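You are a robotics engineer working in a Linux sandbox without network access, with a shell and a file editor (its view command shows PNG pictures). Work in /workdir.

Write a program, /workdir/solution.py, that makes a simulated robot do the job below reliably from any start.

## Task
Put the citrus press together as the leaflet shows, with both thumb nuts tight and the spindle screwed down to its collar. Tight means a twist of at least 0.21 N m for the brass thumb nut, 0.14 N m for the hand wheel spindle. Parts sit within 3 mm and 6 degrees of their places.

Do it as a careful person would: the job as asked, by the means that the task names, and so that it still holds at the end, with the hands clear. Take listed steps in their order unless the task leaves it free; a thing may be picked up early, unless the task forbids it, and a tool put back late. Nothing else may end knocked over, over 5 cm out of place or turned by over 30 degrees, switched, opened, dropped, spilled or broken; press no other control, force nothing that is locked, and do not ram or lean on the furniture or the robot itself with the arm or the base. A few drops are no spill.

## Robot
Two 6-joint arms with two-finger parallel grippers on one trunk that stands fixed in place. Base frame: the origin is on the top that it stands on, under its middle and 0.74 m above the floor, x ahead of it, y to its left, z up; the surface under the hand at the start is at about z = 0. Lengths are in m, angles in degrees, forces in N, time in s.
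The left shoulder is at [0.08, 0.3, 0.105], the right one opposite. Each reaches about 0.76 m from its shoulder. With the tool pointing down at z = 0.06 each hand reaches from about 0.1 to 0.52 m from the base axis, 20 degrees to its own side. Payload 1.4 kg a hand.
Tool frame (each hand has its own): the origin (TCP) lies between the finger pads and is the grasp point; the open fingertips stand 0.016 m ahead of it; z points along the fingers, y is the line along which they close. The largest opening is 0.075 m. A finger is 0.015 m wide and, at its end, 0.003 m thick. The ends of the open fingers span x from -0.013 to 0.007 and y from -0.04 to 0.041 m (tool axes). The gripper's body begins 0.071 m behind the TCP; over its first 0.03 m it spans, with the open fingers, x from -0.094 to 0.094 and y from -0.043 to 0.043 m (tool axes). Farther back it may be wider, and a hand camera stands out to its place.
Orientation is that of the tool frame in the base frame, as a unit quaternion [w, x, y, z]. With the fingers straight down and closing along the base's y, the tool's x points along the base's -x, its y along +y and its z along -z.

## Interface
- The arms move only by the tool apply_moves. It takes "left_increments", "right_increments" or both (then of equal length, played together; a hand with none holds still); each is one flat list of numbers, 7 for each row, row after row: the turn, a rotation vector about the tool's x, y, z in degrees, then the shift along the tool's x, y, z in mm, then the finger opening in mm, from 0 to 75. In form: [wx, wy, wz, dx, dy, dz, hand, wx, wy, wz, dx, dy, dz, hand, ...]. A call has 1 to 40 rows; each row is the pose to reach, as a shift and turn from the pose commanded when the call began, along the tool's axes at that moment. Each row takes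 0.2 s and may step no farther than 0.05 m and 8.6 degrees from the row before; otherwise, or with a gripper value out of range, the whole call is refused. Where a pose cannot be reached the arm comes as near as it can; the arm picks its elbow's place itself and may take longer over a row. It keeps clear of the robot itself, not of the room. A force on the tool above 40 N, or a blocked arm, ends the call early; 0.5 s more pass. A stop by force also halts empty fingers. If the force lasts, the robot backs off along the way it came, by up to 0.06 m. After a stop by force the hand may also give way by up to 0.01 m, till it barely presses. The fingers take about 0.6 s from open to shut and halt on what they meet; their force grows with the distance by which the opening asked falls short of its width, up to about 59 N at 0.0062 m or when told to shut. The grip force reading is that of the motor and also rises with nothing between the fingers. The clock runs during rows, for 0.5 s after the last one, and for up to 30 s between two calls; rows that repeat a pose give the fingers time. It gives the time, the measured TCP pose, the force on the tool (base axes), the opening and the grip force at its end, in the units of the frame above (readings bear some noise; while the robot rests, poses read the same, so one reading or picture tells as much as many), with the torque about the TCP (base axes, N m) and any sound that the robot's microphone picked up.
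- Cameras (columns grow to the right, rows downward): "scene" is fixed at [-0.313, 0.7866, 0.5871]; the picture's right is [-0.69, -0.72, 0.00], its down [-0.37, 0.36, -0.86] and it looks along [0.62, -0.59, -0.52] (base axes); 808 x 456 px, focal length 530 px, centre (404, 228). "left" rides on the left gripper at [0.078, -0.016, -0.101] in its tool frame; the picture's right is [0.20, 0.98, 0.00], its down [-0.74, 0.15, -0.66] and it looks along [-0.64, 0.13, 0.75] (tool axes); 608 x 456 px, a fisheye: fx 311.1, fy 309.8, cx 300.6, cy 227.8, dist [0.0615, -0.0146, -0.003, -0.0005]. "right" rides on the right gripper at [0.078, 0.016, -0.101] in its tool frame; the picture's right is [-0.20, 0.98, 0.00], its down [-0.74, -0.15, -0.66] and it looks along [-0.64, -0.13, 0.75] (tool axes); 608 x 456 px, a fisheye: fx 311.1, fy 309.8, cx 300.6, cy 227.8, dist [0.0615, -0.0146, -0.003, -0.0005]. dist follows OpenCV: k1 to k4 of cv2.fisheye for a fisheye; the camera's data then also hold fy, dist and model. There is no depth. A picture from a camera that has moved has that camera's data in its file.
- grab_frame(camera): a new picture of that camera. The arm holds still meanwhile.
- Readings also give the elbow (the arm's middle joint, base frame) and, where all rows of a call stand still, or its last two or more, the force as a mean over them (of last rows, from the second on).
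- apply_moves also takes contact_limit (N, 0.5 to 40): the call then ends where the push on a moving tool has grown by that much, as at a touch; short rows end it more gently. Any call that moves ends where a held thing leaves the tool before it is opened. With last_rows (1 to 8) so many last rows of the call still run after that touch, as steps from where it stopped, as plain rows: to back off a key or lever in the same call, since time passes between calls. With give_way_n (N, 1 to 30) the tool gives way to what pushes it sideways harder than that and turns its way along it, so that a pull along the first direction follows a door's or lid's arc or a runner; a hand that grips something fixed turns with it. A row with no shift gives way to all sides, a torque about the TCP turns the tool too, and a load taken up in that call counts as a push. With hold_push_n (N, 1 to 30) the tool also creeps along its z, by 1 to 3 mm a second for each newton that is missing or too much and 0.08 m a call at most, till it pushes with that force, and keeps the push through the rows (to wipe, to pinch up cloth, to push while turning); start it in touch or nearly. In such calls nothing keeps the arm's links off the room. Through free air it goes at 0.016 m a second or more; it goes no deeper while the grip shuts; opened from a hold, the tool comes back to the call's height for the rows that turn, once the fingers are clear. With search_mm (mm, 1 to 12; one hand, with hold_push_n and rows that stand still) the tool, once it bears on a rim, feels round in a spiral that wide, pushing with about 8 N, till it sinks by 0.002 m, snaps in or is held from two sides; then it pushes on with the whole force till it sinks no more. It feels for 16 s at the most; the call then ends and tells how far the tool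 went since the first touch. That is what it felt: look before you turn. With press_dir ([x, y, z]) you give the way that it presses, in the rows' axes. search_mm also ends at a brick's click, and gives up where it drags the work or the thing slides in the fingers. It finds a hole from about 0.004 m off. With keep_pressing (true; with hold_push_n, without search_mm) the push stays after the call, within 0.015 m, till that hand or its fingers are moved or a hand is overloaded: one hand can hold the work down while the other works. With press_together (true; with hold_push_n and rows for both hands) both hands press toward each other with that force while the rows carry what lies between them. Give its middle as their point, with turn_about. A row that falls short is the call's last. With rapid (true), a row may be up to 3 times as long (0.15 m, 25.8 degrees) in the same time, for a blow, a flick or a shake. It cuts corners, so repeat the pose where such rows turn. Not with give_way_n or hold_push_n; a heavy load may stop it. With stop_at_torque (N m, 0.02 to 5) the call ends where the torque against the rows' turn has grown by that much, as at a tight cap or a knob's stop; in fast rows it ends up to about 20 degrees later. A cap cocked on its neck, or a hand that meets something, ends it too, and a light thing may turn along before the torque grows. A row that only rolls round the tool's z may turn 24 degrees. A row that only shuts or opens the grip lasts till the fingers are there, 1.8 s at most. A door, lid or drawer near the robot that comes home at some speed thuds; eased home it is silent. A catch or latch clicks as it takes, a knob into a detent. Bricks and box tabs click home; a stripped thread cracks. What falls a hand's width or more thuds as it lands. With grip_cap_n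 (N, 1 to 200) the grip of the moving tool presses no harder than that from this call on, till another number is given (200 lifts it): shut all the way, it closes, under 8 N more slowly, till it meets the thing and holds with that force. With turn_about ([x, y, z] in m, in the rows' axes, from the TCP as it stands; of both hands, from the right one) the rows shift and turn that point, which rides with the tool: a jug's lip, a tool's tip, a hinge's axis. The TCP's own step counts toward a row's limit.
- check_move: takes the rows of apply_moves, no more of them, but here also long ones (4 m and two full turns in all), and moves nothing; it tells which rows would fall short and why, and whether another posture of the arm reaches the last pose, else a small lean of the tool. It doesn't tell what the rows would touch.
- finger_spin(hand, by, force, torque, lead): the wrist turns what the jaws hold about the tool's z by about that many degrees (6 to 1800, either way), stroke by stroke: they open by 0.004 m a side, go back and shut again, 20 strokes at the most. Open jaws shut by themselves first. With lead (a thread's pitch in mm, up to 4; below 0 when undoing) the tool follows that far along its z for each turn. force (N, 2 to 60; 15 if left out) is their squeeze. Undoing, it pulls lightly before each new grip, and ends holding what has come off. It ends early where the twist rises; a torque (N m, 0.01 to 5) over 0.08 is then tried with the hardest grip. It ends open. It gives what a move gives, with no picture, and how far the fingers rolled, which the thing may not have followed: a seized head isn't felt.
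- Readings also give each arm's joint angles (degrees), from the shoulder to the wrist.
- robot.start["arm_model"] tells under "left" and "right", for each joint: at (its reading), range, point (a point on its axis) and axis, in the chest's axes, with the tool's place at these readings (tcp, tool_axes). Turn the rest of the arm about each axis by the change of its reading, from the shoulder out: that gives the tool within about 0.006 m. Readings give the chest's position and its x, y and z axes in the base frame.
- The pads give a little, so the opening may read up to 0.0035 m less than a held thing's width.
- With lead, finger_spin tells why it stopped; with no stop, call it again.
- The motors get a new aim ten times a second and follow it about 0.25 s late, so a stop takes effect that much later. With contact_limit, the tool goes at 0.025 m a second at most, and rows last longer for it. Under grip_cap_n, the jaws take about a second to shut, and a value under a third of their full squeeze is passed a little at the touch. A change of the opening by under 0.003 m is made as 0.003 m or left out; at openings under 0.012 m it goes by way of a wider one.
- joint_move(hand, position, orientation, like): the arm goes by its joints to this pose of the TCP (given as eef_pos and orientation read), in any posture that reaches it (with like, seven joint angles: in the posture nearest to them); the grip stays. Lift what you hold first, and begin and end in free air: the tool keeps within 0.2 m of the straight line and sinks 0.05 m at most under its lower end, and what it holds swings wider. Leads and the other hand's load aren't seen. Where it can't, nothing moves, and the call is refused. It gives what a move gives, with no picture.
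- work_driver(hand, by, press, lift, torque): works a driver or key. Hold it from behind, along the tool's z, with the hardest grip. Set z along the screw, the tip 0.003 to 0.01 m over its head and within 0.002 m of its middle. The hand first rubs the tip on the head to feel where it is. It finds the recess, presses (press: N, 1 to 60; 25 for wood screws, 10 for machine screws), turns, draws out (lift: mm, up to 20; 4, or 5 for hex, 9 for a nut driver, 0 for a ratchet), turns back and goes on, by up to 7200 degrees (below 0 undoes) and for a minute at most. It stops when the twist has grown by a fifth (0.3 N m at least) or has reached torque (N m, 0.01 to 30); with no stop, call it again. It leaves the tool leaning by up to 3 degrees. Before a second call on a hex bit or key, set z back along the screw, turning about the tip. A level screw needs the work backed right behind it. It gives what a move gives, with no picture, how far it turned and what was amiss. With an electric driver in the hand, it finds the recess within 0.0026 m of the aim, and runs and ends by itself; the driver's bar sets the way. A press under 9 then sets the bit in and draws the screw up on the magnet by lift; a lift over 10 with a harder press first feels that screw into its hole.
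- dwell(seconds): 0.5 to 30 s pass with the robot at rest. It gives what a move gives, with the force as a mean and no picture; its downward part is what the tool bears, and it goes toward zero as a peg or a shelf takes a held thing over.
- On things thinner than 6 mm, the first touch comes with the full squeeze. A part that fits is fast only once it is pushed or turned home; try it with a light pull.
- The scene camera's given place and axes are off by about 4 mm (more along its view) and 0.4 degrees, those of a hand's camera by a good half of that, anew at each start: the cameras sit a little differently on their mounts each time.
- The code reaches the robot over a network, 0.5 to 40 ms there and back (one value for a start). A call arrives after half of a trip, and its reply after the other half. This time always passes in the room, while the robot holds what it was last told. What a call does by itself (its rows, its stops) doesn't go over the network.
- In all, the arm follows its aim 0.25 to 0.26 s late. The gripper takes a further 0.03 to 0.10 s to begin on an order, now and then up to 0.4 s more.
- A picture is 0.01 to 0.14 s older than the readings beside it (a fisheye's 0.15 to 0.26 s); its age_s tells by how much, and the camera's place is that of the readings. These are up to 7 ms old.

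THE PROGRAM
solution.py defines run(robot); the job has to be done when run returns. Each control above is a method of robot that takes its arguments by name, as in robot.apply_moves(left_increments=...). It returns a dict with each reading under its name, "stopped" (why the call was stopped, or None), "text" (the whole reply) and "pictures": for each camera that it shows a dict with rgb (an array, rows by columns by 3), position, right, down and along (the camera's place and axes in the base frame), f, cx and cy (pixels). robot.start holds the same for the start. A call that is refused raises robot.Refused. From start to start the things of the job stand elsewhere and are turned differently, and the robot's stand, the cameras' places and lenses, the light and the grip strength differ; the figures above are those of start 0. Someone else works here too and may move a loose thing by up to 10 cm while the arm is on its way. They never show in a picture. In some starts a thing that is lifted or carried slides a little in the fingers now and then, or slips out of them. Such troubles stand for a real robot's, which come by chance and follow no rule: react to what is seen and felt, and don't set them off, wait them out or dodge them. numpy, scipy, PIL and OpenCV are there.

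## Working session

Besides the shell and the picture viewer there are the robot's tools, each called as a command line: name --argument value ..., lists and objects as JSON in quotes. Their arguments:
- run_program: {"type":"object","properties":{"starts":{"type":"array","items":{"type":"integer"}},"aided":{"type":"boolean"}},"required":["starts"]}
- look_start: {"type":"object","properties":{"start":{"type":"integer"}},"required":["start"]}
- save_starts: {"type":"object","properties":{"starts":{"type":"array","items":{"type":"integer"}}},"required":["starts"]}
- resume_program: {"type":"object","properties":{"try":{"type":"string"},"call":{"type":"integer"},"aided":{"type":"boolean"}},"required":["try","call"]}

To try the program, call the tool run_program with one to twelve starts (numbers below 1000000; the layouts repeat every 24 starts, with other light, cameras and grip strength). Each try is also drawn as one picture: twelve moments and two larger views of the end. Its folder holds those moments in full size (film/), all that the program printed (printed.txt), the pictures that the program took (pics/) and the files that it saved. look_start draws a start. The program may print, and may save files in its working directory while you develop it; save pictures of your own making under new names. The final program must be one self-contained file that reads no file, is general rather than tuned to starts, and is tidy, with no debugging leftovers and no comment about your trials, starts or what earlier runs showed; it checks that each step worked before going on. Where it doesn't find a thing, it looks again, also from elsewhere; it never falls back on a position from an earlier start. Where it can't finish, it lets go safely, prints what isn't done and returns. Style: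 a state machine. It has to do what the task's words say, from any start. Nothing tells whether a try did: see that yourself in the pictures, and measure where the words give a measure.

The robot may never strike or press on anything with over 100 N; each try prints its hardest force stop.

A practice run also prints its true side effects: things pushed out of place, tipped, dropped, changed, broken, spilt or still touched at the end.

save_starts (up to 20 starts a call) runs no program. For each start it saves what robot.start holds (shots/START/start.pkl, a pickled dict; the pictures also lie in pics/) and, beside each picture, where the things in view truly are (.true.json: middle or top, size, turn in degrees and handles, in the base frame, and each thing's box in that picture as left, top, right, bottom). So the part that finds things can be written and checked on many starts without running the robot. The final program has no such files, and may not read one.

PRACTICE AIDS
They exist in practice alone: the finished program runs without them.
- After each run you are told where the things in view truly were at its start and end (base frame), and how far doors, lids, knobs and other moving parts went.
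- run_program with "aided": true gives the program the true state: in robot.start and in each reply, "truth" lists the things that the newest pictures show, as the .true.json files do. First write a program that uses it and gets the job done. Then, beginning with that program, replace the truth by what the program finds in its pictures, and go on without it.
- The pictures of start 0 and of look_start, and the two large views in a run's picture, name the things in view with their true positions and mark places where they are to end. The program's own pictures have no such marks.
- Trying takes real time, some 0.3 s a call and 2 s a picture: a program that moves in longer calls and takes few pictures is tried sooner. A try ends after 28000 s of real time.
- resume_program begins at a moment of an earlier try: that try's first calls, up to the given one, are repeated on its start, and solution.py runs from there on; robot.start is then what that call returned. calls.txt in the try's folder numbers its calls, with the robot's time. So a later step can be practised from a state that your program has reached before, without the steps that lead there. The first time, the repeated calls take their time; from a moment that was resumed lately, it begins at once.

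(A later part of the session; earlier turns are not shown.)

```bash
cd /workdir; cat src/90_job.py
```

```text
# ---------------------------------------------------------------------------------------------
# The job
# ---------------------------------------------------------------------------------------------
GRIP_FORCE = 55
RUNNING_GRIP = 8  # N; with this grip the pads slip on a threaded part before it is tight
FELT_TWIST = 0.2  # N m; a smaller twist cannot be told from the joints' friction
ENTRY = 7.0  # a part is lined up this far above where it has to find its way in
SLIDE = (1.5, 9, 1.5, 4, 0.4, 4)  # the twist by which a part may slide between the pads
SETBACKS = 12  # so many things may go wrong in one step


@dataclass(eq=False)
class Errand:
    """One arm taking one part from its place to its seat or, if a spot is given, to that spot."""
    thing: Thing
    arm: Arm = None
    hold: Hold = None
    start: Place = None
    spot: Place = None
    target: np.ndarray = None  # the tool pose that the hand is going to, or working at
    turned: np.ndarray = field(default_factory=shift)  # the part's turn about its own z there
    span: float = 0.0  # how far the hand can swing it clockwise from there
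    grasped: np.ndarray = None  # the part's pose in the tool before it was lifted
    width: float = 0.0  # the opening with which it is held
    clear: float = 0.0  # the height to which it has to be lifted straight to be free
    watched: bool = False  # the other hand's camera looks on
    attempts: int = 0


class Job:
    """Each state is a method that returns the next state, or None at the end."""

    def __init__(self, robot):
        self.scene = Scene(robot.start)
        self.planner = Planner(self.scene)
        self.rig = Rig(robot, self.scene, self.planner)
        self.lookout = Lookout(self.scene, self.planner, self.rig)
        self.steps, self.errand, self.failed, self.setbacks = list(STEPS), None, None, 0
        self.board_dragged = False

    def run(self, state):
        while state and self.setbacks < 2 * SETBACKS:
            try:
                state = state()
            except Setback as setback:
                print(f'{state.__name__}: {setback}')
                self.failed, self.setbacks, state = state.__name__, self.setbacks + 1, self.recover
        print('Not done: ' + ', '.join(step.kind.name for step in self.steps) if self.steps else 'The press is put together.')

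    # --- getting to know the table ---

    def get_up(self):
        for arm in self.scene.arms:
            self.rig.rise(arm)
        return self.find_base

    def find_base(self):
        """Find the base, the leaflet and the wall, keeping within the room that is known to be free."""
        scene, lookout = self.scene, self.lookout
        leaflet, = scene.all(LEAFLET)
        for _ in range(6):
            known = len(lookout.views)
            lookout.near = None if leaflet.pose is None else carry(leaflet.pose, [(40, -150, 0)])[0]
            lookout.sweep(scene.arms[::-1] if known else scene.arms, 4 if leaflet.pose is None else 2)
            if scene.base.pose is not None:
                scene.calibrate(lookout.views[known:])
            elif not scene.detect_base(lookout.views):
                continue
            if scene.detect_wall(lookout.views):
                self.planner.floor, lookout.near = SLEEVE_TOPS, None
                lookout.study_base(scene.arms[::-1], 3)
                return self.find_parts
        raise Setback('the base or the leaflet is not to be seen')

    def find_parts(self):
        scene, lookout = self.scene, self.lookout
        for _ in range(4):
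            lookout.sweep(scene.arms, 3)
            overhead = Overhead(scene, lookout.views)
            scene.walls = scene.wall_behind(*scene.all(LEAFLET), overhead)
            lookout.recognise(overhead)
            if not lookout.missing():
                break
        return self.choose

    def search(self):
        """Look for the part that is needed next, from new places each time: on the table, and on its seat."""
        scene, lookout, kind = self.scene, self.lookout, self.steps[0].kind
        self.planner.floor = SLEEVE_TOPS
        arms = sorted(scene.arms, key=lambda arm: length(arm.tool()[:3, 3] - lookout.near))
        for attempt in range(6):
            lookout.sweep([arms[attempt % 2]], 3)
            lookout.recognise(Overhead(scene, lookout.views))
            missing = [thing for thing in lookout.missing() if thing.kind is kind]
            if attempt and missing and missing[0].astray and self.inspect(missing[0], self.seat().world, 2, 0.42 - 0.02 * attempt):
                self.errand = Errand(missing[0])
                return self.check
            for thing in missing:
                thing.astray |= attempt > 1
            if not lookout.missing() or attempt and self.candidates():
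                return self.choose
        raise Setback(f'the {kind.name} is not to be found')

    def candidates(self):
        """The parts that could be used for the next step."""
        return [thing for thing in self.scene.known() if thing.kind is self.steps[0].kind and not thing.fitted]

    def lose(self, things):
        """Forget where these things are, and look for them again."""
        print(f'Looking again for the {things[0].name}.')
        self.lookout.begin(things[0].world()[:3, 3])
        self.errand, self.setbacks = None, self.setbacks + 1
        for thing in things:
            thing.pose = thing.holder = None
        return self.search

    def observe(self, arm, thing, *spreads, frame=None, least=None):
        """Take a picture to find a thing that may have shifted, and measure the rest. Returns as `refit`."""
        scene, view = self.scene, self.rig.look(arm)
        found = scene.refit(view, thing, spreads, frame, least)
        base = scene.measure(view, [other for other in scene.known() if other is not thing]).get(scene.base)
        if base and base.count > 80 and base.agreement < BASE.agreement:
            scene.refit(view, scene.base, [(0, 0, 4, 12, 12, 0), (0, 0, 12, 60, 60, 0)], least=0.42)
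        return found

    # --- taking a part ---

    def seat(self):
        step, base = self.steps[0], self.scene.base
        return Place(base.world() @ step.seat, step.narrows[0] + ENTRY - step.seat[Z, 3], base, step.thread is not None)

    def goal(self):
        return self.errand.spot or self.seat()

    def place_of(self, thing):
        """Where a thing is; one that is in the press comes out the way it went in."""
        world, seat = thing.world(), self.seat()
        return Place(world, max(seat.rise - (world - seat.world)[Z, 3], 10) if thing.holder else LIFT, thing.holder)

    def choose(self):
        """Plan the next errand."""
        self.errand, self.planner.floor = None, CRUISE
        if not self.steps or self.setbacks >= SETBACKS:
            return self.finish
        planner, seat, things = self.planner, self.seat(), self.candidates()
        things = [thing for thing in things if thing.holder] or things
        if not things:
            self.lookout.begin(seat.world[:3, 3])
            return self.search
        if seat.threaded and things[0].holder:
            self.errand = Errand(things[0])
            return self.take_up
        if plan := planner.fetch({thing: self.place_of(thing) for thing in things}, seat):
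            thing, arm, hold, spot = plan
            self.errand = Errand(thing, arm, hold, self.place_of(thing), spot)
            return self.reach
        planner.shunned, thing, (board,) = [], things[0], self.scene.all(BOARD)
        idle = board.pose is not None and not self.board_dragged and all(each.fitted for each in self.scene.all(SLEEVE))
        if thing.astray and not thing.holder and idle and (plan := planner.drag(thing)):
            self.errand = Errand(board, *plan[:2], self.place_of(board), plan[2])
            return self.reach
        thing.astray = True
        return self.lose([thing] + [other for other in self.scene.known() if other.kind.holds and not other.holder
                                    and 0 < length((other.pose - thing.world())[:3, 3]) < 150])

    def approach(self, hold, tools, ease, rise):
        """Take the hand to above the easiest of the tool poses to which there is a way. Returns its index."""
        errand, rig = self.errand, self.rig
        arm, thing = errand.arm, errand.thing
        rig.park(self.scene.other(arm))
        for index, lane in self.planner.accesses(arm, thing, hold, tools, ease, rise):
            errand.target, errand.turned = tools[index], thing.kind.turns()[index]
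            way = lane + [shift(z=rise) @ tools[index]]
            if rig.travel(arm, arm.solve(way[0]), None if arm.load else gape(hold.width)):
                rig.glide(arm, way[1:])
                if length((arm.tool() - way[-1])[:3, 3]) < 25:
                    return index
                rig.glide(arm, way[:-1])  # something holds the hand back
                break
        self.planner.shunned += [(arm, tool) for tool in tools[::1 + len(tools) // 8]]
        raise Setback(f'the {arm.name} hand finds no way there for the {thing.name}')

    def still_there(self, least=None):
        """Measure the part that is to be taken, as it may have been moved. Returns False if it is gone."""
        thing, world = self.errand.thing, self.errand.thing.world()
        leaning = world[Z, Z] < 0.99
        frame = shift(*carry(world, [thing.kind.patch])[0]) @ turn(Z, heading(world[:3, Z]))
        spread = np.array([0, 4 * leaning, 6 * (leaning or thing.kind.period > 0), 8, 8, 0])
        if leaning and thing.kind.tumbles:  # a gleam along its side is easily taken for an edge
            spread = 0.3 * spread
        return self.observe(self.errand.arm, thing, spread, frame=frame, least=least) is not False or thing.holder is not None

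    def reach(self):
        """Put the open fingers round the part, and see that it is still there."""
        errand, rig, planner = self.errand, self.rig, self.planner
        arm, thing, hold, rise = errand.arm, errand.thing, errand.hold, errand.start.rise
        (tools,), (ease,) = planner.options(arm, thing, thing.world(), rise, [hold])
        self.approach(hold, tools, ease, rise)
        for _ in range(3):
            if not self.still_there():
                self.withdraw(arm, thing)
                return self.lose([thing])
            tool = thing.world() @ errand.turned @ hold.tool
            if planner.clearance(arm, arm.solve(shift(z=[0, rise]) @ tool), gape(hold.width), ignore=[thing]).min() < -1.5:
                raise Setback(f'there is no room for the hand at the {thing.name}')
            rig.settle(arm, shift(z=rise) @ tool, [(0, 0, 0)], 2.5)
            opening = planner.widest(arm, tool, rise, thing, hold.width)
            rig.glide(arm, [tool], 8, grip=opening if abs(opening - arm.grip) > 3 else None)
            if self.still_there(0.2):  # less of it shows between the fingers
                target = thing.world() @ errand.turned @ hold.tool
                if length((target - tool)[:3, 3]) < 3.5 and rig.settle(arm, target, [(0, 0, 10)], 1.4, 0.7) < 3.5:
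                    return self.grasp
            rig.glide(arm, [shift(z=rise) @ tool], 10)
        raise Setback(f'the fingers do not get round the {thing.name}')

    def grasp(self):
        errand, rig, scene = self.errand, self.rig, self.scene
        arm, thing, hold = errand.arm, errand.thing, errand.hold
        rig.shut(arm, GRIP_FORCE)
        dbg('  gripped', thing.name, round(arm.opening, 1), 'of', hold.width)
        if not max(hold.width - 5, 1) < arm.opening < hold.width + 3:
            raise Setback(f'the fingers have not closed on the {thing.name} as they should')
        tool, world = arm.tool(), thing.world()
        aside = carry(inverse(tool) @ world @ errand.turned, [hold.tool[:3, 3]])[0, Y]
        scene.put(thing, tool @ shift(y=-aside) @ inverse(tool) @ world, arm, [1.5, 2, 1.5, 1, 0.4, 1], tool @ shift(z=9))
        scene.loosen(thing, [0, 0, 3 * bool(thing.kind.period), 0, 0, 0])
        arm.load, errand.grasped, errand.width = thing, thing.pose, arm.opening
        errand.start.world, errand.clear = world, world[Z, 3] + errand.start.rise
        if thing.kind is BOARD:  # it is slid along the table
            self.board_dragged = True
            return self.set_down
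        rig.glide(arm, [shift(z=rise) @ tool for rise in (errand.start.rise / 3, errand.start.rise)], 8)
        return self.deliver

    def holding(self):
        return self.errand.arm.opening > max(self.errand.width - 6, 1)

    def see_load(self):
        """See that the part is still in the hand, and measure it there, as it may have slid."""
        arm, thing = self.errand.arm, self.errand.thing
        if not self.holding():
            raise Setback(f'the {thing.name} is not in the hand')
        found = self.observe(arm, thing, SLIDE, (3, 25, 3, 8, 0.4, 8), frame=arm.tool() @ shift(z=9), least=0.24)
        dbg('  in hand', found, twist_of(thing.pose @ inverse(self.errand.grasped)).round(1))
        if found is False and not self.errand.spot:
            raise Setback(f'the {thing.name} does not show where it should in the hand')

    # --- setting it down ---

    def present_hold(self):
        """How the part is held; on the table, one that has sagged in the fingers comes to lie as it was taken."""
        errand = self.errand
        return Hold(inverse(errand.grasped if errand.spot else errand.thing.pose), errand.hold.width, 0)

    def tool_for(self, height):
        """The tool pose that has the part so high above its goal."""
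        return shift(z=height) @ self.goal().world @ self.errand.turned @ self.present_hold().tool

    def height(self):
        """How far the part is above its seat."""
        return (self.errand.thing.world() - self.seat().world)[Z, 3]

    def key_points(self):
        """The points of the part, in its own axes, that must be in line."""
        return [(POST, 0, 0), (-POST, 0, 0)] if self.errand.thing.kind.period else [(0, 0, 0)]

    def deliver(self):
        """Take the part to above its goal."""
        self.see_load()
        errand, goal, hold = self.errand, self.goal(), self.present_hold()
        errand.clear = 0
        (tools,), (ease,) = self.planner.placings(errand.arm, errand.thing, goal, [hold])
        index = self.approach(hold, tools, ease, goal.rise)
        errand.clear = goal.world[Z, 3] + goal.rise
        if goal.threaded:
            errand.span = self.planner.swings(errand.arm, errand.thing, goal.world, goal.rise, [hold])[1][0, index]
        return self.set_down if errand.spot else self.line_up

    def set_down(self):
        if not self.holding():
            raise Setback(f'the {self.errand.thing.name} is not in the hand')
        self.rig.glide(self.errand.arm, [self.tool_for(0)], 6, push=0)
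        return self.release

    def watch(self, points):
        """Have the free hand's camera look at some points, across the line of sight of the working one's."""
        errand, planner, seat = self.errand, self.planner, self.seat()
< truncated lines 288-357 >
...al().world)[:3, 3])
        if self.height() > 3.5:
            self.sink(0, 4)
        return self.release

    def release(self):
        errand, rig, scene = self.errand, self.rig, self.scene
        arm, thing, goal = errand.arm, errand.thing, self.goal()
        free = (1, 1, 0) if self.steps[0].loose else (0, 0, goal.threaded)
        world = shift(*(thing.world() - goal.world)[:3, 3] * free) @ goal.world @ errand.turned
        rig.open(arm, gape(errand.hold.width))
        arm.load = None
        if goal.holder:
            scene.put(thing, world, goal.holder, [0.7, 0.7, 0.2 * bool(thing.kind.period), 0.7, 0.7, 0.7])
            scene.loosen(scene.base, [0, 0, 0.05, 0.15, 0.15, 0])
        else:
            scene.put(thing, world, None, [0.02, 0.02, 2, 2, 2, 0.5])
        self.withdraw(arm, thing)
        if errand.spot and thing.astray and world[Z, Z] < 0.9:  # it may roll, or tip further
            return self.lose([thing])
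        return self.choose if errand.spot else self.check

    def withdraw(self, arm, thing):
        """Take the open hand straight up off a part, and on to where it has room."""
        if arm.opening < gape(self.errand.hold.width) - 4:
            raise Setback(f'the {arm.name} hand has not let go of the {thing.name}')
        tool, planner = arm.tool(), self.planner
        top = load_balls(thing, thing.world())[:, Z].max()
        lifted = shift(z=np.arange(6, max(top + 28 - tool[Z, 3], 19), 6)) @ tool
        for _ in range(2):
            gaps = planner.clearance(arm, arm.solve(lifted), arm.opening, ignore=[thing])
            for pose in lifted[np.minimum.accumulate(gaps) > np.clip(gaps[0] - 2, -10, 0)][::-1]:
                lane = planner.lane(arm, pose, arm.opening, alone=False)
                if lane is not None:
                    self.rig.glide(arm, [pose] + lane, 12)
                    return
            self.rig.park(self.scene.other(arm))
        back = tool @ shift(z=np.arange(-8, -41, -8))
        self.rig.glide(arm, back[np.minimum.accumulate(arm.leeway(arm.solve(back))) > 0][-1:], 10)

    # --- threads ---

    def swing(self, start, end, lift=0.0, pace=8.0, **manner):
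        """Swing the hand round the thread, between two angles clockwise of where its strokes begin.

        Returns whether the twist ended the swing.
        """
        errand, pitch = self.errand, self.steps[0].thread.pitch
        arm, shares = errand.arm, easing(int(abs(end - start) / pace + 0.99) or 1)
        heights = self.height() - pitch * shares * max(end - start, 0) / 360
        heights = np.maximum(heights, 0) + lift * np.minimum(1, 5 * np.minimum(shares, 1 - shares))
        poses = shift(z=heights) @ self.seat().world @ errand.turned @ turn(Z, -start - shares * (end - start))
        cut = self.rig.lead(arm, poses @ (self.present_hold() if arm.load else errand.hold).tool, **manner) or ''
        if cut and 'the torque grew' not in cut and 'left the tool' not in cut:
            raise Setback(f'the {arm.name} arm was stopped ({cut})')
        return 'the torque grew' in cut

    def swung(self):
        """How far clockwise of the strokes' beginning the hand is."""
        errand = self.errand
        return -twist_of(errand.arm.tool() @ inverse(self.seat().world @ errand.turned @ errand.hold.tool))[Z]

    def stroke_start(self):
        errand = self.errand
        return shift(z=max(self.height(), 0)) @ self.seat().world @ errand.turned @ errand.hold.tool

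    def swing_back(self):
        """Open the fingers, and take them back round the part to where a stroke begins."""
        errand, opening = self.errand, gape(self.errand.hold.width + SWING_ROOM)
        for _ in range(3):
            if self.swung() > 6 or errand.arm.opening < opening - 4:
                self.swing(self.swung(), 0, lift=2 * (self.swung() > 6), grip=opening)
        if all(self.rig.settle(errand.arm, self.stroke_start(), [(0, 0, 9)], 2, 1.2) > 4.5 for _ in range(2)):
            raise Setback(f'the fingers do not come to rest round the {errand.thing.name}')

    def start_thread(self):
        """Push the part onto its thread and give it a first turn."""
        errand = self.errand
        for _ in range(4):
            height = self.height()
            self.rig.glide(errand.arm, [self.tool_for(height - 1)], 3, push=3)
            dbg('  push', round(self.height(), 2))
            if self.height() > height - 1.5:
                break
        self.swing(0, errand.span, pace=5, push=3)
        dbg('  started', errand.span, round(self.height(), 2))
        return self.release

    def take_up(self):
        """Put the hand that can swing farthest round a part that sits on its thread."""
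        errand, seat = self.errand, self.seat()
        plan = self.planner.best_swing(errand.thing, seat)
        if not plan:
            self.planner.shunned = []
            raise Setback(f'no hand can turn the {errand.thing.name}')
        errand.arm, errand.hold, tools, spans = plan
        index = self.approach(errand.hold, tools, spans - spans.max() + 20, min(self.height() + 20, seat.rise))
        errand.span = spans[index]
        dbg('  swing', errand.arm.name, 'tilt %.0f' % angle_between(errand.hold.tool[:3, 2], -np.eye(3)[2]), errand.span)
        self.see_thread()
        self.rig.glide(errand.arm, [self.stroke_start()], 6, grip=gape(errand.hold.width + SWING_ROOM))
        self.swing_back()
        return self.screw

    def see_thread(self):
        """Measure how far down its thread the part is."""
        thing = self.errand.thing
        self.scene.put(thing, shift(z=self.height()) @ self.seat().world, self.scene.base, [0.3, 0.3, 0, 0.3, 0.3, 0.2])
        if self.observe(self.errand.arm, thing, (1, 1, 0, 0, 0, 6)) is False:
            raise Setback(f'the {thing.name} does not show on its thread')

    def screw(self):
        """Run the part down stroke by stroke, and see that it sinks."""
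        errand, pitch = self.errand, self.steps[0].thread.pitch
        arm, thing, advance = errand.arm, errand.thing, pitch * errand.span / 360
        pushes, stalls, misses = 0 if errand.attempts else 2, 0, 0
        while stalls < 4:
            height = self.height()
            needed = max(int((height + 0.3) / advance) + 1, 3 if errand.attempts or stalls else 1)
            for stroke in range(min(needed, 5)):
                push = 1.5 * (1 + stalls) * (stroke < pushes)
                self.swing(0, errand.span, push=push, grip=0, grip_cap_n=RUNNING_GRIP + 3 * push)
                dbg('  stroke %.1f' % self.height(), 'open %.1f' % arm.opening, 'swung %.0f' % self.swung(), 'Tz %.2f' % self.twist())
                if arm.opening > errand.hold.width - 6:
                    thing.pose = shift(z=-np.clip(pitch * self.swung() / 360, 0, max(self.height(), 0))) @ thing.pose
                elif (misses := misses + 1) > 2:
                    raise Setback(f'the fingers do not hold the {thing.name}')
                self.swing_back()
            self.see_thread()
            dbg('  height %.2f' % self.height(), 'of %.2f' % (height - min(needed, 5) * advance), tr(thing.name))
            stalled = height - self.height() < 0.4 * min(needed, 5) * advance
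            if self.height() < 2.5 and (needed <= 5 or stalled):
                return self.tighten
            pushes, stalls = (5, stalls + 1) if stalled else (0, 0)
        raise Setback(f'the {thing.name} does not go down its thread')

    def twist(self):
        """The torque (N m) about the thread that the hand reads."""
        arm = self.errand.arm
        return (arm.torque + np.cross((arm.tool() - self.seat().world)[:3, 3] / 1000, arm.force))[Z]

    def tighten(self):
        """Turn the part slowly with a firm grip, till its twist is felt in two strokes running."""
        errand, thread = self.errand, self.steps[0].thread
        span, manner, firm = min(errand.span, 45), dict(pace=2, push=0, relax=False), []
        self.swing(0, span, **manner)
        friction = self.twist()
        self.swing_back()
        while len(firm) < 2 or firm[-1] != firm[-2] and len(firm) < 6:
            self.rig.shut(errand.arm, thread.grip)
            if errand.arm.opening < errand.hold.width - 6:
                raise Setback(f'the fingers have lost the {errand.thing.name}')
            stopped = self.swing(0, span, stop_at_torque=4 * thread.twist, **manner)
            firm.append(stopped or self.twist() - friction > max(thread.twist, FELT_TWIST))
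            dbg('  tighten', stopped, 'swung %.0f' % self.swung(), 'Tz %.2f - %.2f' % (self.twist(), friction), 'grip', self.rig.robot.last[errand.arm.name + '_gripper_force'])
            self.swing_back()
            dbg('   ', tr(errand.thing.name) if self.rig.look(errand.arm) else '')
        errand.attempts += 1
        # A part that has stayed down through several rounds of strokes is as tight as the firm grip makes it.
        if not all(firm[-2:]) and errand.attempts < 4:
            return self.screw
        errand.thing.tight = True
        self.withdraw(errand.arm, errand.thing)
        return self.check

    # --- checking and putting right ---

    def inspect(self, thing, world, needed=1, least=None):
        """Look from several sides for a part at about that pose in the press. Returns whether it shows so often."""
        before, sightings = (thing.pose, thing.holder), 0
        self.scene.put(thing, world, self.scene.base, np.full(6, 0.2))
        for arm in self.lookout.circle(thing, (8, 45)):
            sightings += bool(self.observe(arm, thing, self.seat_spread(0.2 if sightings else 1), least=least))
            if sightings == 2:
                break
        if sightings < needed:
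            thing.pose, thing.holder = before
        return sightings >= needed

    def seat_spread(self, share=1.0):
        """How far off its seat a part may have come to rest."""
        step = self.steps[0]
        return share * np.array([2, 4, 1, 2, 2, 8] if step.kind.period else [2, 2, 0, 4, 4, 12 if step.thread else 6])

    def sits(self):
        """Whether the part is on its seat or, if it is yet to be tightened, on its thread."""
        thing, step = self.errand.thing, self.steps[0]
        points = carry(inverse(step.seat) @ thing.pose, self.key_points())
        rise, aside = points[:, Z].max(), length(points.mean(0)[:2])
        dbg('  sits rise %.1f aside %.1f' % (rise, aside), 'tilt %.1f' % angle_between(thing.pose[:3, Z], np.eye(3)[Z]), tr(thing.name, 0.03))
        highest = 2.5 if not step.thread else 3 if thing.tight else step.narrows[0] - step.seat[Z, 3]
        return -6 < rise < highest and aside < (2.3 + 0.4 * thing.misfits if step.loose else 5.5)

    def check(self):
        """See that the part sits as it should; if it does not, the step is done again."""
        errand, scene, step = self.errand, self.scene, self.steps[0]
        thing, world = errand.thing, errand.thing.world()
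        arms = scene.arms if errand.watched else [errand.arm] if errand.arm else []
        found = False
        for arm in sorted(arms, key=lambda arm: arm is errand.arm):
            found = self.observe(arm, thing, self.seat_spread(0.2 if found else 1)) or found
        if arms and not (found and self.sits()) and not self.inspect(thing, world):
            thing.astray, thing.tight = True, False
            return self.lose([thing])
        if not self.sits():
            thing.tight, thing.misfits = False, thing.misfits + 1
            raise Setback(f'the {thing.name} does not sit as it should')
        if thing.tight or not step.thread:
            thing.fitted, self.planner.shunned, self.setbacks = True, [], 0
            self.steps.pop(0)
        return self.choose

    def recover(self):
        """After a setback: get the hand free, and see what has become of the part."""
        errand, rig = self.errand, self.rig
        if not self.scene.wall_found:
            return self.find_base if self.setbacks < SETBACKS else None
        if not errand or not errand.arm:
            return self.choose
        arm, thing = errand.arm, errand.thing
        errand.watched = False
        rig.park(self.scene.other(arm))
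        if arm.load and self.holding():
            return self.retreat
        if self.failed != 'check':
            self.shun()
        if arm.load:
            self.scene.put(thing, thing.world(), None, np.zeros(6))
            arm.load, thing.astray = None, True
        rig.open(arm, max(arm.opening, gape(errand.hold.width)))
        if self.failed not in ('check', 'recover') and length((arm.tool() - thing.world())[:3, 3]) < thing.kind.shape.size + 60:
            self.withdraw(arm, thing)
        self.errand = None
        if self.setbacks > 2:
            rig.park(arm)
        return self.lose([thing]) if thing.astray and not thing.holder else self.choose

    def shun(self):
        if self.errand.target is not None:
            self.planner.shunned.append((self.errand.arm, self.errand.target))

    def retreat(self):
        """With the part still in the hand: let it go where it is safe, or else lift it clear for a new attempt."""
        errand = self.errand
        arm, lift = errand.arm, errand.clear - errand.thing.world()[Z, 3]
        errand.attempts += 1
        if errand.attempts > 1 or self.failed == 'grasp':
            self.shun()
        if errand.thing.kind is BOARD:
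            errand.spot = Place(errand.thing.world())
            return self.release
        if self.failed == 'grasp':
            errand.spot, errand.turned = errand.start, shift()
            return self.set_down
        if self.failed in ('start_thread', 'release') or self.failed == 'retreat' and lift > ENTRY + 3:
            return self.release
        if self.failed == 'lower':  # it was not where it was thought to be
            self.scene.loosen(errand.thing, SLIDE, arm.tool() @ shift(z=9))
            errand.thing.agreement = 1.0
        if lift > 0 and self.failed != 'retreat':
            self.rig.glide(arm, [shift(z=lift) @ arm.tool()], 8)
        again = errand.attempts < (2 if self.failed == 'deliver' else 3) and self.setbacks < SETBACKS
        return self.deliver if again and not errand.spot else self.set_aside

    def set_aside(self):
        """Pick a spot on the table for a part that the hand cannot fit as it holds it."""
        errand = self.errand
        hold = Hold(inverse(errand.grasped), errand.hold.width, 0)
        for spot in [*self.planner.spots(errand.thing), errand.start]:
            (tools,), (ease,) = self.planner.placings(errand.arm, errand.thing, spot, [hold])
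            if spot is errand.start or any(self.planner.accesses(errand.arm, errand.thing, hold, tools, ease - 20, spot.rise)):
                errand.spot = spot
                return self.deliver

    def finish(self):
        for arm in self.scene.arms:
            self.rig.park(arm)


def run(robot):
    job = Job(robot)
    job.run(job.get_up)
```

```bash
cd /workdir; sed -n 284,362p src/90_job.py; cat src/00_head.py src/20_parts.py
```

```text
    def watch(self, points):
        """Have the free hand's camera look at some points, across the line of sight of the working one's."""
        errand, planner, seat = self.errand, self.planner, self.seat()
        arm, watcher = errand.arm, self.scene.other(errand.arm)
        above, swung = self.tool_for(seat.rise), seat.world @ turn(Z, -np.linspace(0, errand.span, 4)) @ inverse(seat.world)
        tools = [self.tool_for(0), self.tool_for(seat.rise / 2), shift(z=25) @ above, *(swung[1:] @ above)[:3 * seat.threaded]]
        arm.ahead = [q for q in arm.solve(np.array(tools)) if arm.leeway(q) > 0]
        sight, q = np.mean(points, 0) - (arm.tool() @ arm.mount)[:3, 3], None
        for distances in ((130, 230), (230, 400)):
            if q is None:
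                q = planner.viewpoint(watcher, points, distances, [sight], (5, 55), [errand.thing, self.scene.base])
        arm.ahead = []
        return q is not None and self.rig.travel(watcher, q, OPEN)

    def line_up(self):
        """Bring the part right over its way in, as seen by both hands' cameras."""
        errand, rig, scene = self.errand, self.rig, self.scene
        arm, thing, rise, play = errand.arm, errand.thing, self.seat().rise, self.steps[0].play
        if play < 2.5 and not errand.watched:
            errand.watched = self.watch(np.vstack([carry(thing.world(), self.key_points()) + [0, 0, z] for z in (-12, 0, 12)]))
        tolerance = max(0.7, 0.35 * play)
        for rounds in range(3):
            self.see_load()
            if errand.watched:
                self.observe(scene.other(arm), thing, (0.5, 3, 0.5, 2, 0.3, 2), frame=arm.tool() @ shift(z=9))
            points = carry(thing.pose, self.key_points())
            miss = length((carry(arm.tool(), points) - carry(self.tool_for(rise), points)) * [1, 1, 0.3]).max()
            dbg('  miss', round(miss, 2), 'sd', np.sqrt(np.diag(scene.doubt(thing, (0, 0, 0), scene.base))).round(2))
            rig.settle(arm, self.tool_for(rise), points, tolerance)
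            if miss < tolerance + 0.8 + 0.5 * rounds:
                break
        return self.lower

    def sink(self, height, slack=2.0):
        """Lower the part to a height above its seat, jiggling it under a light push if it catches.

        Once it has been jiggled, it may stay above that height by the slack.
        """
        errand, rig = self.errand, self.rig
        arm, thing = errand.arm, errand.thing
        for radius in (0, 1.2, 2.2, 3.2):
            if radius:
                share = np.linspace(0, 1, 21)[1:]
                around, size = 5 * np.pi * share, radius * np.minimum(1, 3 * np.minimum(share, 1 - share))
                centre = shift(*thing.world()[:3, 3])
                swing = turn(Z, 0.6 * size * np.sin(around * 0.6) * bool(thing.kind.period))
                sway = shift(size * np.cos(around), size * np.sin(around)) @ centre @ swing @ inverse(centre)
                rig.glide(arm, sway @ self.tool_for(self.height()), 3, push=2 + radius / 2)
            if not radius or self.height() > height + 2:
                rig.glide(arm, [self.tool_for(height)], 3 if self.height() - height < 30 else 8, push=min(radius, 1))
            dbg('  sink', height, 'radius', radius, '->', round(self.height(), 2), (thing.world() - self.goal().world)[:2, 3])
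            if not self.holding():
                raise Setback(f'the {thing.name} is not in the hand')
            if self.height() < height + (max(slack, 2) if radius else 2):
                return
        raise Setback(f'the {thing.name} does not go down')

    def lower(self):
        """Lower the part through each of its narrows, and then onto its seat or its thread."""
        errand, step = self.errand, self.steps[0]
        entered = np.array(step.narrows) - step.seat[Z, 3] - 5
        for height in entered[entered > 4]:
            self.sink(height)
        if step.thread:
            return self.start_thread
        if not step.loose:
            self.sink(0, min(entered[-1], 10))
            return self.release
        self.sink(4)
        if not errand.watched:
            self.see_load()
        self.rig.settle(errand.arm, self.tool_for(2), carry(errand.thing.pose, [(0, 0, 0)]), 0.6)
        dbg('  hover', (errand.thing.world() - self.goal().world)[:3, 3])
        if self.height() > 3.5:
            self.sink(0, 4)
        return self.release

    def release(self):
"""Put the citrus press together with two arms.

The program is a state machine (class Job, at the end). It rests on three layers:

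* Scene: a Kalman filter over the arms' calibration and the pose of every part. It is fed by
  fitting the parts' outlines to the edges in the hand cameras' pictures.
* Planner: grasps, viewpoints and routes that keep clear of everything in the scene.
* Rig: motion with allowance for the joints' friction, and pictures.

Lengths are in mm and angles in degrees. Poses are 4 x 4 matrices. A twist is a rotation vector
followed by a shift.
"""
from dataclasses import dataclass, field
from functools import lru_cache

import cv2
import numpy as np
from scipy.ndimage import distance_transform_edt
from scipy.sparse.csgraph import dijkstra
from scipy.spatial import ConvexHull
from scipy.spatial.transform import Rotation

cv2.setNumThreads(1)
RANDOM = np.random.default_rng(0)


class Setback(Exception):
    """A step did not work; the state machine decides how to go on."""


# ---------------------------------------------------------------------------------------------
# The parts. Each has its origin in the middle of its underside, with z up as it is fitted.
# ---------------------------------------------------------------------------------------------
POST = 72.0  # the posts stand this far to either side of the base's middle
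POST_THREAD, POST_TOP = 226.0, 241.0


def pointing(azimuth, tilt):
    """Tool orientation with the fingers tilted from straight down toward an azimuth."""
    return turn(Z, azimuth) @ turn(Y, 180 - np.asarray(tilt, float))


@dataclass(eq=False)
class Hold:
    """A way to hold a part: the tool's pose in the part's axes, and the width between the fingers."""
    tool: np.ndarray
    width: float
    drawback: float


def pinches(width, floors, tilts, places=(shift(),), drawback=0.0):
    """Holds that lean toward the x axis of each place, with the fingertips down to each floor."""
    sines, cosines = np.sin(np.radians(tilts)), np.cos(np.radians(tilts))
    return [Hold(place @ shift(4.5 * sin, 0, floor + 7 * cos + 8 * abs(sin)) @ pointing(0, tilt) @ shift(1, 0, -9),
                 width, drawback + abs(tilt) / 30)
            for place in places for floor in floors for tilt, sin, cos in zip(tilts, sines, cosines)]


def girths(width, height, short=0.0):
    """Holds from all sides for a round part that has fallen over, with the fingertips so far short of the usual."""
    return [Hold(shift(z=height) @ pointing(0, tilt) @ shift(1, 0, -9 - short), width, 2)
            for tilt in (*range(-138, -60, 12), *range(32, 120, 12))]


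def endwise(width, radius, height, drawback=0.0):
    """Holds from the side that close along a round part's axis."""
    return [Hold(shift(radius, 0, height) @ turn(Y, -90) @ turn(Z, roll), width, drawback) for roll in (90, -90)]


def lying(radius, height, tilt):
    """The pose in which a round part is tilted so far, with its rim of that radius and height on the table."""
    return turn(Y, tilt) @ shift(-radius, 0, -height)


@dataclass(eq=False)
class Kind:
    name: str
    shape: Shape
    period: float = 0  # it looks the same after this turn about z; 0 if it is round
    colour: str = 'steel'
    patch: tuple = (0, 0, 0)  # a point of the part near which that colour shows from above
    holds: list = ()
    rests: list = field(default_factory=lambda: [shift()])  # how it may lie on the table
    tumbles: list = ()  # how else it may lie after a fall
    halfway: list = ()  # how it can be let go of on the way from there to upright; it may settle further by itself
    rescues: list = ()  # further holds for that, and for when it is hard to get at
    weight: float = 0.0  # N
    agreement: float = 0.3  # at least this share of its outline meets edges in a picture that shows it

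    def turns(self):
        """The turns about z that make no difference."""
        return turn(Z, np.arange(0, 360, self.period or 7.5))


def post(x):
    return Lathe([(0, 16), (8.9, 16), (8.9, 112), (4.95, 112), (4.95, POST_THREAD), (3.5, POST_THREAD),
                  (3.5, POST_TOP), (0, POST_TOP)], x)


STEEP, LEANING = range(-20, 41, 10), (0, 10, 20, 26, 32, 38, 44, 48, 52, 60, 68)
SLANTED = (-40, -34, 38, 46, 56)
BASE = Kind('base', Shape(box((-95, 95), (-60, 60), (0, 16)), tube(32.4, 28.9, 16, 20.4), post(POST), post(-POST)),
            180, 'green', (0, 0, 16))
CUP = Kind('cup', Shape(Lathe([(0, 0), (25.6, 0), (29, 50), (26.8, 50), (23.6, 2), (0, 2)])),
           holds=pinches(56, [30], STEEP), weight=0.8,
           tumbles=[lying(25.6, 0, 86.1), lying(0, 50, 180)], halfway=[lying(25.6, 0, 86.1)],
           rescues=girths(55, 27) + endwise(50, 22, 25, 5) + pinches(3, [39], range(-10, 51, 12), shift(y=[27.4, -27.4])))
SIEVE = Kind('sieve', Shape(Lathe([(0, 0), (18.8, 0), (26.5, 14), (29.5, 14), (29.5, 26), (26.3, 26), (16.4, 2.6),
                                   (0, 2.6)])), 0, 'yellow', (0, 0, 20), pinches(59, [16], STEEP), weight=0.15,
             tumbles=[lying(29.5, 14, 90), lying(0, 26, 180)], halfway=[lying(29.5, 14, 82), lying(29.5, 26, 94)],
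             rescues=pinches(59, [15], SLANTED) + pinches(59, [3], SLANTED, [lying(0, 26, 180)])
             + pinches(4, [19], (0, 15, 30), shift(y=[27.5, -27.5])))
CRADLE = Kind('cradle', Shape(tube(39.8, 32, 0, 12), eye_ring(12.7, 5.4, 12, POST), eye_ring(12.7, 5.4, 12, -POST),
                              box((38, 61), (-7.9, 7.9), (1, 11.4)), box((-61, -38), (-7.9, 7.9), (1, 11.4))), 180,
              holds=pinches(8, [2.5], LEANING, [turn(Z, around) @ shift(35.6) @ turn(Z, side)
                                                for around in range(45, 136, 15) for side in (90, -90)]),
              weight=1.1, agreement=0.28)
FUNNEL = Kind('funnel', Shape(Lathe([(9.8, 0), (13.8, 0), (13.8, 6), (30.5, 22), (30.5, 28), (36, 28), (36, 44),
                                     (33, 44), (33, 31), (27.2, 31), (27.2, 24), (9.8, 7)])),
              holds=pinches(3.5, [33.5], STEEP, shift(y=[34.1, -34.1])), weight=0.8,
              tumbles=[lying(13.8, 0, 51.6), lying(0, 44, 180)], halfway=[lying(36, 28, 88)],
              rescues=pinches(3.5, [33], (-50, -40, -30, 50), shift(y=[34.1, -34.1]))
              + pinches(27.6, [37], SLANTED, [lying(0, 44, 180)]))
CONE = Kind('cone', Shape(Lathe([(0, 0), (31.5, 0), (31.5, 2.5), (22.8, 2.5), (22.7, 23.5), (17.4, 33.2), (7.8, 39),
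                                 (0, 41)], smooth=(4, 5, 6))), 0, 'orange', (0, 0, 20), pinches(45, [13.5], STEEP),
            tumbles=[lying(31.5, 2.5, 114.7)], halfway=[lying(31.5, 0, 42), lying(31.5, 0, 85)],
            rescues=girths(45, 18), weight=0.3)
DOME = Kind('dome', Shape(Lathe([(0, 0), (30.45, 0), (30.45, 25.3), (26.9, 32.8), (22.2, 39.4), (9.7, 45.4), (9.7, 58),
                                 (0, 58)], smooth=(2, 3, 4))), holds=pinches(19.6, [46], STEEP), weight=0.95,
            tumbles=[lying(22.2, 39.4, 123.9)], halfway=[lying(30.45, 0, 34), lying(30.45, 0, 85)],
            rescues=girths(61, 16))
SLEEVE = Kind('sleeve', Shape(tube(9.1, 5.2, 0, 90)), 0, 'black', (0, 0, 50), pinches(18.2, [36, 58], range(30, 66, 5)),
              tumbles=[lying(9.1, 0, 90), shift(z=3) @ lying(9.1, 0, 83), shift(z=12) @ lying(9.1, 0, 58)],
              halfway=[lying(9.1, 0, 90)], rescues=girths(18.2, 48, 4) + girths(18.2, 76, 4), weight=0.25)
YOKE = Kind('yoke', Shape(tube(17, 5.9, 0, 14), tube(12.6, 5.3, 0, 14, POST), tube(12.6, 5.3, 0, 14, -POST),
                          box((14, 62), (-8, 8), (1, 13.5)), box((-62, -14), (-8, 8), (1, 13.5))),
            180, 'green', (0, 0, 12),
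            pinches(34, [2.5], LEANING, turn(Z, [-29, -15, 0, 15, 29]), 1)
            + pinches(34, [5], LEANING, turn(Z, [-37, 37]), 3) + pinches(16, [2.5], LEANING, shift([-36, 36]), 1.5),
            rescues=pinches(34, [2.5], (-40, -30, -20), turn(Z, [-29, 0, 29]), 2)
            + pinches(25.2, [2.5], (0, 20, 34, 48), shift(-POST) @ turn(Z, [-30, 0, 30]), 6), weight=2.2)
NUT = Kind('nut', Shape(Lathe([(3.9, 0), (8.5, 0), (8.5, 5.2), (13.9, 5.2), (13.9, 15.6), (3.9, 15.6)])),
           0, 'brass', (0, 0, 12), pinches(28, [3.5], LEANING), weight=0.7,
           tumbles=[lying(13.9, 5.2, 90), lying(0, 15.6, 180)], halfway=[lying(13.9, 15.6, 98)],
           rescues=girths(28, 10, 4) + pinches(28, [2.5], SLANTED, [lying(0, 15.6, 180)]))
SPINDLE = Kind('spindle', Shape(Lathe([(0, 0), (4.1, 0), (5.3, 6), (5.3, 38), (11, 38), (11, 43), (5.9, 43), (5.9, 62.8),
                                       (22.2, 62.8), (23.7, 64.2), (23.7, 76), (22.2, 77.4), (0, 77.4)],
                                      smooth=(2, 8, 9, 10, 11))),
               0, 'black', (0, 0, 69),
               pinches(48, [58], (-40, -30, -20, *range(28, 101, 8))) + endwise(15.5, 23, 70),
               [shift(z=3.9) @ turn(Y, 72), shift(z=13.5) @ turn(Y, 81)],
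               rescues=pinches(48, [58], (108, 116, -100, -108, -116)), weight=0.9, agreement=0.26)
PEGS = shift([-62, -10], 0, 9.6)  # where the sleeves stand on the board
BOARD = Kind('peg board', Shape(box((-85, 85), (-28, 28), (0, 9.6)), box((35, 75), (-20, 20), (9.6, 50)),
                                *(Lathe([(0, 9.6), (3.7, 9.6), (3.7, 36.5), (0, 38.5)], x, (2,)) for x in PEGS[:, X, 3])),
             360, 'beech', (55, 0, 48),
             pinches(7.4, [9], LEANING, [peg @ turn(Z, around) for peg in PEGS for around in range(0, 360, 20)]), agreement=0.27)
PERCHES = {YOKE: shift(55, 0, 50), NUT: shift(64, 9, 50)}  # where these can rest on the board's block
LEAFLET = Kind('leaflet', Shape(  # a wedge, with the green plan that is printed on its front
    Block([(x, y, z) for x in (-210, 210) for y, z in ((-96, 0), (40, 265), (96, 0))]),
    Block([(x, y + depth, z) for x in (66, 176) for y, z in ((-91.4, 9), (-60.1, 70)) for depth in (-0.5, 4)])),
    360, 'green', (84, -85, 22))


@dataclass
class Thread:
    pitch: float
    twist: float  # N m that make it tight
    grip: float  # N with which the pads slip at about twice that twist


@dataclass(eq=False)
class Step:
    """A step of the leaflet: a part and its seat, in the base's axes."""
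    kind: Kind
    seat: np.ndarray
    narrows: tuple  # the heights at which it has to find its way in, from the top down
    play: float  # how far to the side it may be there
    thread: Thread = None

    @property
    def loose(self):
        """Whether it has room to sit off its place, as neither a post nor a thread guides it."""
        return self.narrows[0] < POST_THREAD


STEPS = [Step(CUP, shift(z=18), (20.4,), 3),
         Step(SIEVE, shift(z=54), (68,), 4),
         Step(CRADLE, shift(z=112), (POST_TOP, POST_THREAD), 1.8),
         Step(FUNNEL, shift(z=96), (124,), 4),
         Step(CONE, shift(z=127), (140,), 1.5),
         Step(DOME, shift(z=130), (168,), 4),
         *(Step(SLEEVE, shift(x, 0, 124), (POST_TOP, POST_THREAD), 1.6) for x in (POST, -POST)),
         Step(YOKE, shift(z=214), (POST_TOP, POST_THREAD), 1.7),
         *(Step(NUT, shift(x, 0, 228), (POST_TOP,), 1, Thread(1.25, 0.21, 200)) for x in (POST, -POST)),
         Step(SPINDLE, shift(z=190), (228,), 2, Thread(1.75, 0.14, 22))]
```

```bash
cd /workdir; cat dev/domes.py; python3 dev/domes.py '02[1234]'; ls runs | tail -60
```

```text
exec(open('/workdir/dev/off.py').read())
import os,re
for run in sorted(os.listdir('runs')):
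    if not re.match(sys.argv[1],run): continue
    tr={};base=None
    for e in entries(run):
        if e[0]=='view' and e[3]:
            for t in e[3]:
                c=np.array(t['centre'])*1000
                if t['name']=='press base': base=c
            for t in e[3]:
                c=np.array(t['centre'])*1000
                for n,z in (('press dome',159),('press funnel',118),('orange reamer cone',147),('steel juice cup',43),('yellow pulp sieve',67)):
                    if t['name']==n and abs(c[2]-z)<1.5 and base is not None and length((c-base)[:2])<10: tr.setdefault(n[-4:],[]).append(tuple((c-base)[:2].round().astype(int).tolist()))
    d=open(f'runs/{run}/dbg.txt').read();m=re.search(r'reach dome(.*?)reach sleeve',d,re.S)
    s=re.findall(r'sits rise (\S+) aside (\S+)',m.group(1))[-1] if m else ''
    h=re.findall(r'hover (\[.*?\])',m.group(1))[-1:] if m else ''
    def u(l): return [x for i,x in enumerate(l) if i==0 or x!=l[i-1]]
    print(run,'dome',u(tr.get('dome',[])),'seen',s,h,'| fun',tr.get('nnel',[None])[-1],'cone',tr.get('cone',[None])[-1],'cup',tr.get(' cup',[None])[-1],'sie',tr.get('ieve',[None])[-1])
021_start48 dome [(-2, -1), (-1, -1)] seen ('0.3', '1.1') ['[-0.65 -0.05  2.75]'] | fun (-1, 0) cone (-1, 1) cup (0, -1) sie (0, -2)
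021_start49 dome [(-2, 0)] seen ('-0.7', '0.9') ['[-0.29 -0.54  1.68]'] | fun (-1, 0) cone (-2, 1) cup (-1, -1) sie (-1, 0)
021_start50 dome [(1, -1), (1, 0), (1, -1), (1, 0), (1, -1)] seen ('0.2', '0.7') ['[-0.03  0.24  1.77]'] | fun (0, 0) cone (-1, 1) cup (1, 0) sie (0, 1)
021_start51 dome [(0, 0), (1, 0), (0, 0), (1, 0), (0, 0), (1, 0), (0, 0)] seen ('0.9', '0.5') ['[-0.07  0.77  1.45]'] | fun (0, 0) cone (-1, -1) cup (0, 0) sie (0, -1)
021_start53 dome [(-1, 3), (-2, 3), (-1, 3), (-2, 3)] seen ('0.6', '2.1') ['[-1.16  1.03  0.68]'] | fun (-1, 1) cone (-1, 2) cup (0, 0) sie (1, 0)
021_start54 dome [(-1, -1)] seen ('0.0', '0.8') ['[ 0.2  -0.28  1.31]'] | fun (0, -1) cone (0, 0) cup (1, -1) sie (0, 0)
021_start55 dome [(1, 0), (0, 1), (1, 1), (0, 1), (1, 1)] seen ('0.1', '0.6') ['[-0.13  0.64  2.33]'] | fun (0, 0) cone (0, 0) cup (1, -1) sie (1, -1)
021_start62 dome [(-1, 2), (0, 2), (-1, 2), (0, 2), (-1, 2)] seen ('0.4', '1.2') ['[-0.43  0.26  2.21]'] | fun (-1, 0) cone (-1, 0) cup (1, 1) sie (0, 0)
021_start65 dome [(0, 0)] seen ('0.3', '0.4') ['[ 0.2  -0.    0.84]'] | fun (-2, 0) cone (0, 0) cup (0, 1) sie (0, 0)
021_start66 dome [(-1, -2), (-1, -1), (-1, -2), (0, -2)] seen ('-0.3', '1.1') ['[ 0.25 -0.16  2.18]'] | fun (0, 0) cone (0, -1) cup (0, -1) sie (1, -1)
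021_start83 dome [(0, 1), (1, 1), (0, 1), (1, 1), (0, 1)] seen ('0.5', '0.6') ['[0.34 0.31 3.27]'] | fun (-1, 1) cone (0, 0) cup (0, 1) sie (0, 0)
022_start54 dome [] seen   | fun None cone None cup None sie None
022_start56 dome [] seen   | fun None cone None cup None sie None
022_start57 dome [(-2, -1), (-2, 0), (-2, -1), (-2, 0)] seen ('0.4', '1.5') ['[-0.38  0.47  2.43]'] | fun (-1, -1) cone (-2, -1) cup (0, 0) sie (0, -1)
022_start58 dome [] seen   | fun (0, 1) cone (1, 2) cup (0, 0) sie (0, 0)
022_start60 dome [(0, -1)] seen ('0.4', '0.9') ['[-0.2  -0.22  1.81]'] | fun (0, 0) cone (-1, 0) cup (-1, 1) sie (0, 1)
022_start61 dome [] seen   | fun None cone None cup (-1, 0) sie (-2, 1)
022_start63 dome [] seen   | fun (0, 0) cone (0, -1) cup (1, 0) sie (2, 0)
022_start64 dome [(-1, -3)] seen ('0.3', '2.0') ['[-0.22  0.    2.95]'] | fun (-1, -3) cone (-1, -3) cup (-1, 0) sie (0, 0)
022_start67 dome [] seen   | fun (0, -1) cone None cup (0, -2) sie (0, -1)
022_start68 dome [] seen   | fun None cone None cup (-1, 0) sie (0, 0)
022_start69 dome [(0, 0), (0, 1), (1, 1), (1, 0), (1, 1)] seen ('0.2', '0.6') ['[0.26 0.17 2.83]'] | fun (0, 0) cone (1, 1) cup (0, 1) sie (1, 0)
022_start76 dome [(1, 1)] seen ('0.8', '0.7') ['[-0.67  0.3   1.63]'] | fun (1, 1) cone (0, 1) cup (0, 0) sie (-1, 0)
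023_start54 dome [(0, 0)] seen ('0.4', '0.2') ['[-0.06 -0.18  1.78]'] | fun (0, 0) cone (0, 0) cup (1, 0) sie (1, -1)
023_start56 dome [] seen   | fun None cone None cup None sie None
023_start58 dome [(0, 1), (-1, 1)] seen ('0.6', '0.3') ['[-0.19 -0.4   1.12]'] | fun (0, 1) cone (-2, 1) cup (1, 0) sie (1, 1)
023_start61 dome [(-1, -1), (0, -1), (-1, -1), (0, -1), (-1, -1), (0, -1), (-1, -1)] seen ('-0.2', '0.1') ['[0.61 0.12 4.6 ]'] | fun (0, -1) cone (1, -1) cup (-1, -1) sie (0, -1)
023_start64 dome [(-2, 0), (-2, 1), (-2, 0), (-2, 1), (-2, 0)] seen ('0.1', '0.9') ['[0.16 0.51 1.85]'] | fun (0, 0) cone (-1, 0) cup (-1, -1) sie (0, 0)
023_start67 dome [(0, 1), (0, 0), (0, 1)] seen ('0.9', '0.6') ['[-1.1  -0.33  1.78]'] | fun (0, 1) cone (0, 1) cup (0, 0) sie (-1, 0)
023_start68 dome [(-1, 0)] seen ('0.7', '0.3') ['[-0.29 -0.14  1.81]'] | fun (-1, 0) cone (0, -1) cup (0, 0) sie (1, 0)
023_start72 dome [] seen   | fun None cone None cup None sie None
023_start73 dome [(-1, 1), (0, 0)] seen ('1.2', '0.5') ['[ 0.04 -0.11  1.34]'] | fun (0, 0) cone (-1, 1) cup (-1, 0) sie (-1, -1)
023_start77 dome [(-1, 1), (-1, 0), (-1, 1), (-1, 0)] seen ('0.6', '1.6') ['[-0.39 -0.17  2.82]'] | fun (-1, 1) cone (-1, 1) cup (-1, 1) sie (0, 0)
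023_start79 dome [(1, 0)] seen ('0.3', '1.0') ['[0.44 0.21 1.28]'] | fun (-1, 0) cone (0, 0) cup (-1, 0) sie (-1, -1)
023_start86 dome [(1, 0), (2, 0), (1, 0), (1, 1), (2, 0), (2, 1)] seen ('0.9', '0.4') ['[-0.09  0.67  1.82]'] | fun (0, 0) cone (1, 0) cup (2, 0) sie (2, 0)
024_start100 dome [(-1, 1), (-1, 0), (-1, 1)] seen ('0.1', '0.7') ['[0.18 0.45 2.14]'] | fun (0, 1) cone (0, 0) cup (-1, 1) sie (0, 0)
024_start101 dome [(-2, 1), (-3, 1)] seen ('-0.4', '1.9') ['[-0.45 -0.04  3.06]'] | fun (-1, 1) cone (-1, 2) cup (-1, 1) sie (0, 0)
024_start107 dome [(-1, 3), (-1, 2)] seen ('-0.4', '1.9') ['[0.6  0.42 2.63]'] | fun (-1, 0) cone (0, 0) cup (-1, 0) sie (0, 0)
024_start56 dome [(-1, 1)] seen ('0.0', '0.9') ['[0.38 0.75 1.55]'] | fun (0, 0) cone (0, 1) cup (0, 1) sie (0, 0)
024_start72 dome [(0, -3), (0, 1), (0, 2)] seen ('-0.5', '0.7') ['[0.35 0.4  1.69]'] | fun (-1, -1) cone (-1, -1) cup (0, 0) sie (0, 0)
024_start74 dome [(0, -1), (0, 0), (0, -1)] seen ('0.3', '0.7') ['[-0.69 -0.04  1.87]'] | fun (1, 0) cone (0, 0) cup (1, 0) sie (0, 0)
024_start75 dome [(-1, -1), (-1, 0)] seen ('0.3', '0.3') ['[ 0.51 -0.2   1.11]'] | fun (0, 0) cone (0, -1) cup (0, 0) sie (0, 0)
024_start84 dome [(-1, 1)] seen ('1.2', '1.3') ['[0.09 0.27 2.77]'] | fun (-1, 1) cone (0, 0) cup (-2, -1) sie (-1, -1)
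024_start89 dome [(-1, 0)] seen ('0.2', '0.9') ['[-0.47  0.06  0.78]'] | fun (0, 0) cone (-1, 0) cup (0, 1) sie (0, 0)
024_start90 dome [(-2, -2), (-2, -1), (-2, -2), (-2, -1), (-2, -2), (-2, -1), (-2, -2)] seen ('0.1', '1.1') ['[ 0.07 -0.24  1.63]'] | fun (-1, 0) cone (-2, -1) cup (-1, 0) sie (0, 0)
024_start91 dome [(-2, -1), (-2, 0)] seen ('-0.9', '0.4') ['[ 0.13 -0.66  1.94]'] | fun (0, 1) cone (-1, 1) cup (0, 1) sie (0, 0)
024_start94 dome [(-1, -2), (0, -2), (0, -1), (0, -2)] seen ('0.1', '0.7') ['[-0.06 -0.4   0.56]'] | fun (0, 0) cone (-1, -1) cup (0, -1) sie (1, 0)
019_start36
019_start37
019_start38
019_start39
019_start40
019_start42
019_start43
019_start44
019_start45
019_start46
019_start47
019_start59
020_start59
021_start48
021_start49
021_start50
021_start51
021_start53
021_start54
021_start55
021_start62
021_start65
021_start66
021_start83
022_start54
022_start56
022_start57
022_start58
022_start60
022_start61
022_start63
022_start64
022_start67
022_start68
022_start69
022_start76
023_start54
023_start56
023_start58
023_start61
023_start64
023_start67
023_start68
023_start72
023_start73
023_start77
023_start79
023_start86
024_start100
024_start101
024_start107
024_start56
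024_start72
024_start74
024_start75
024_start84
024_start89
024_start90
024_start91
024_start94
```

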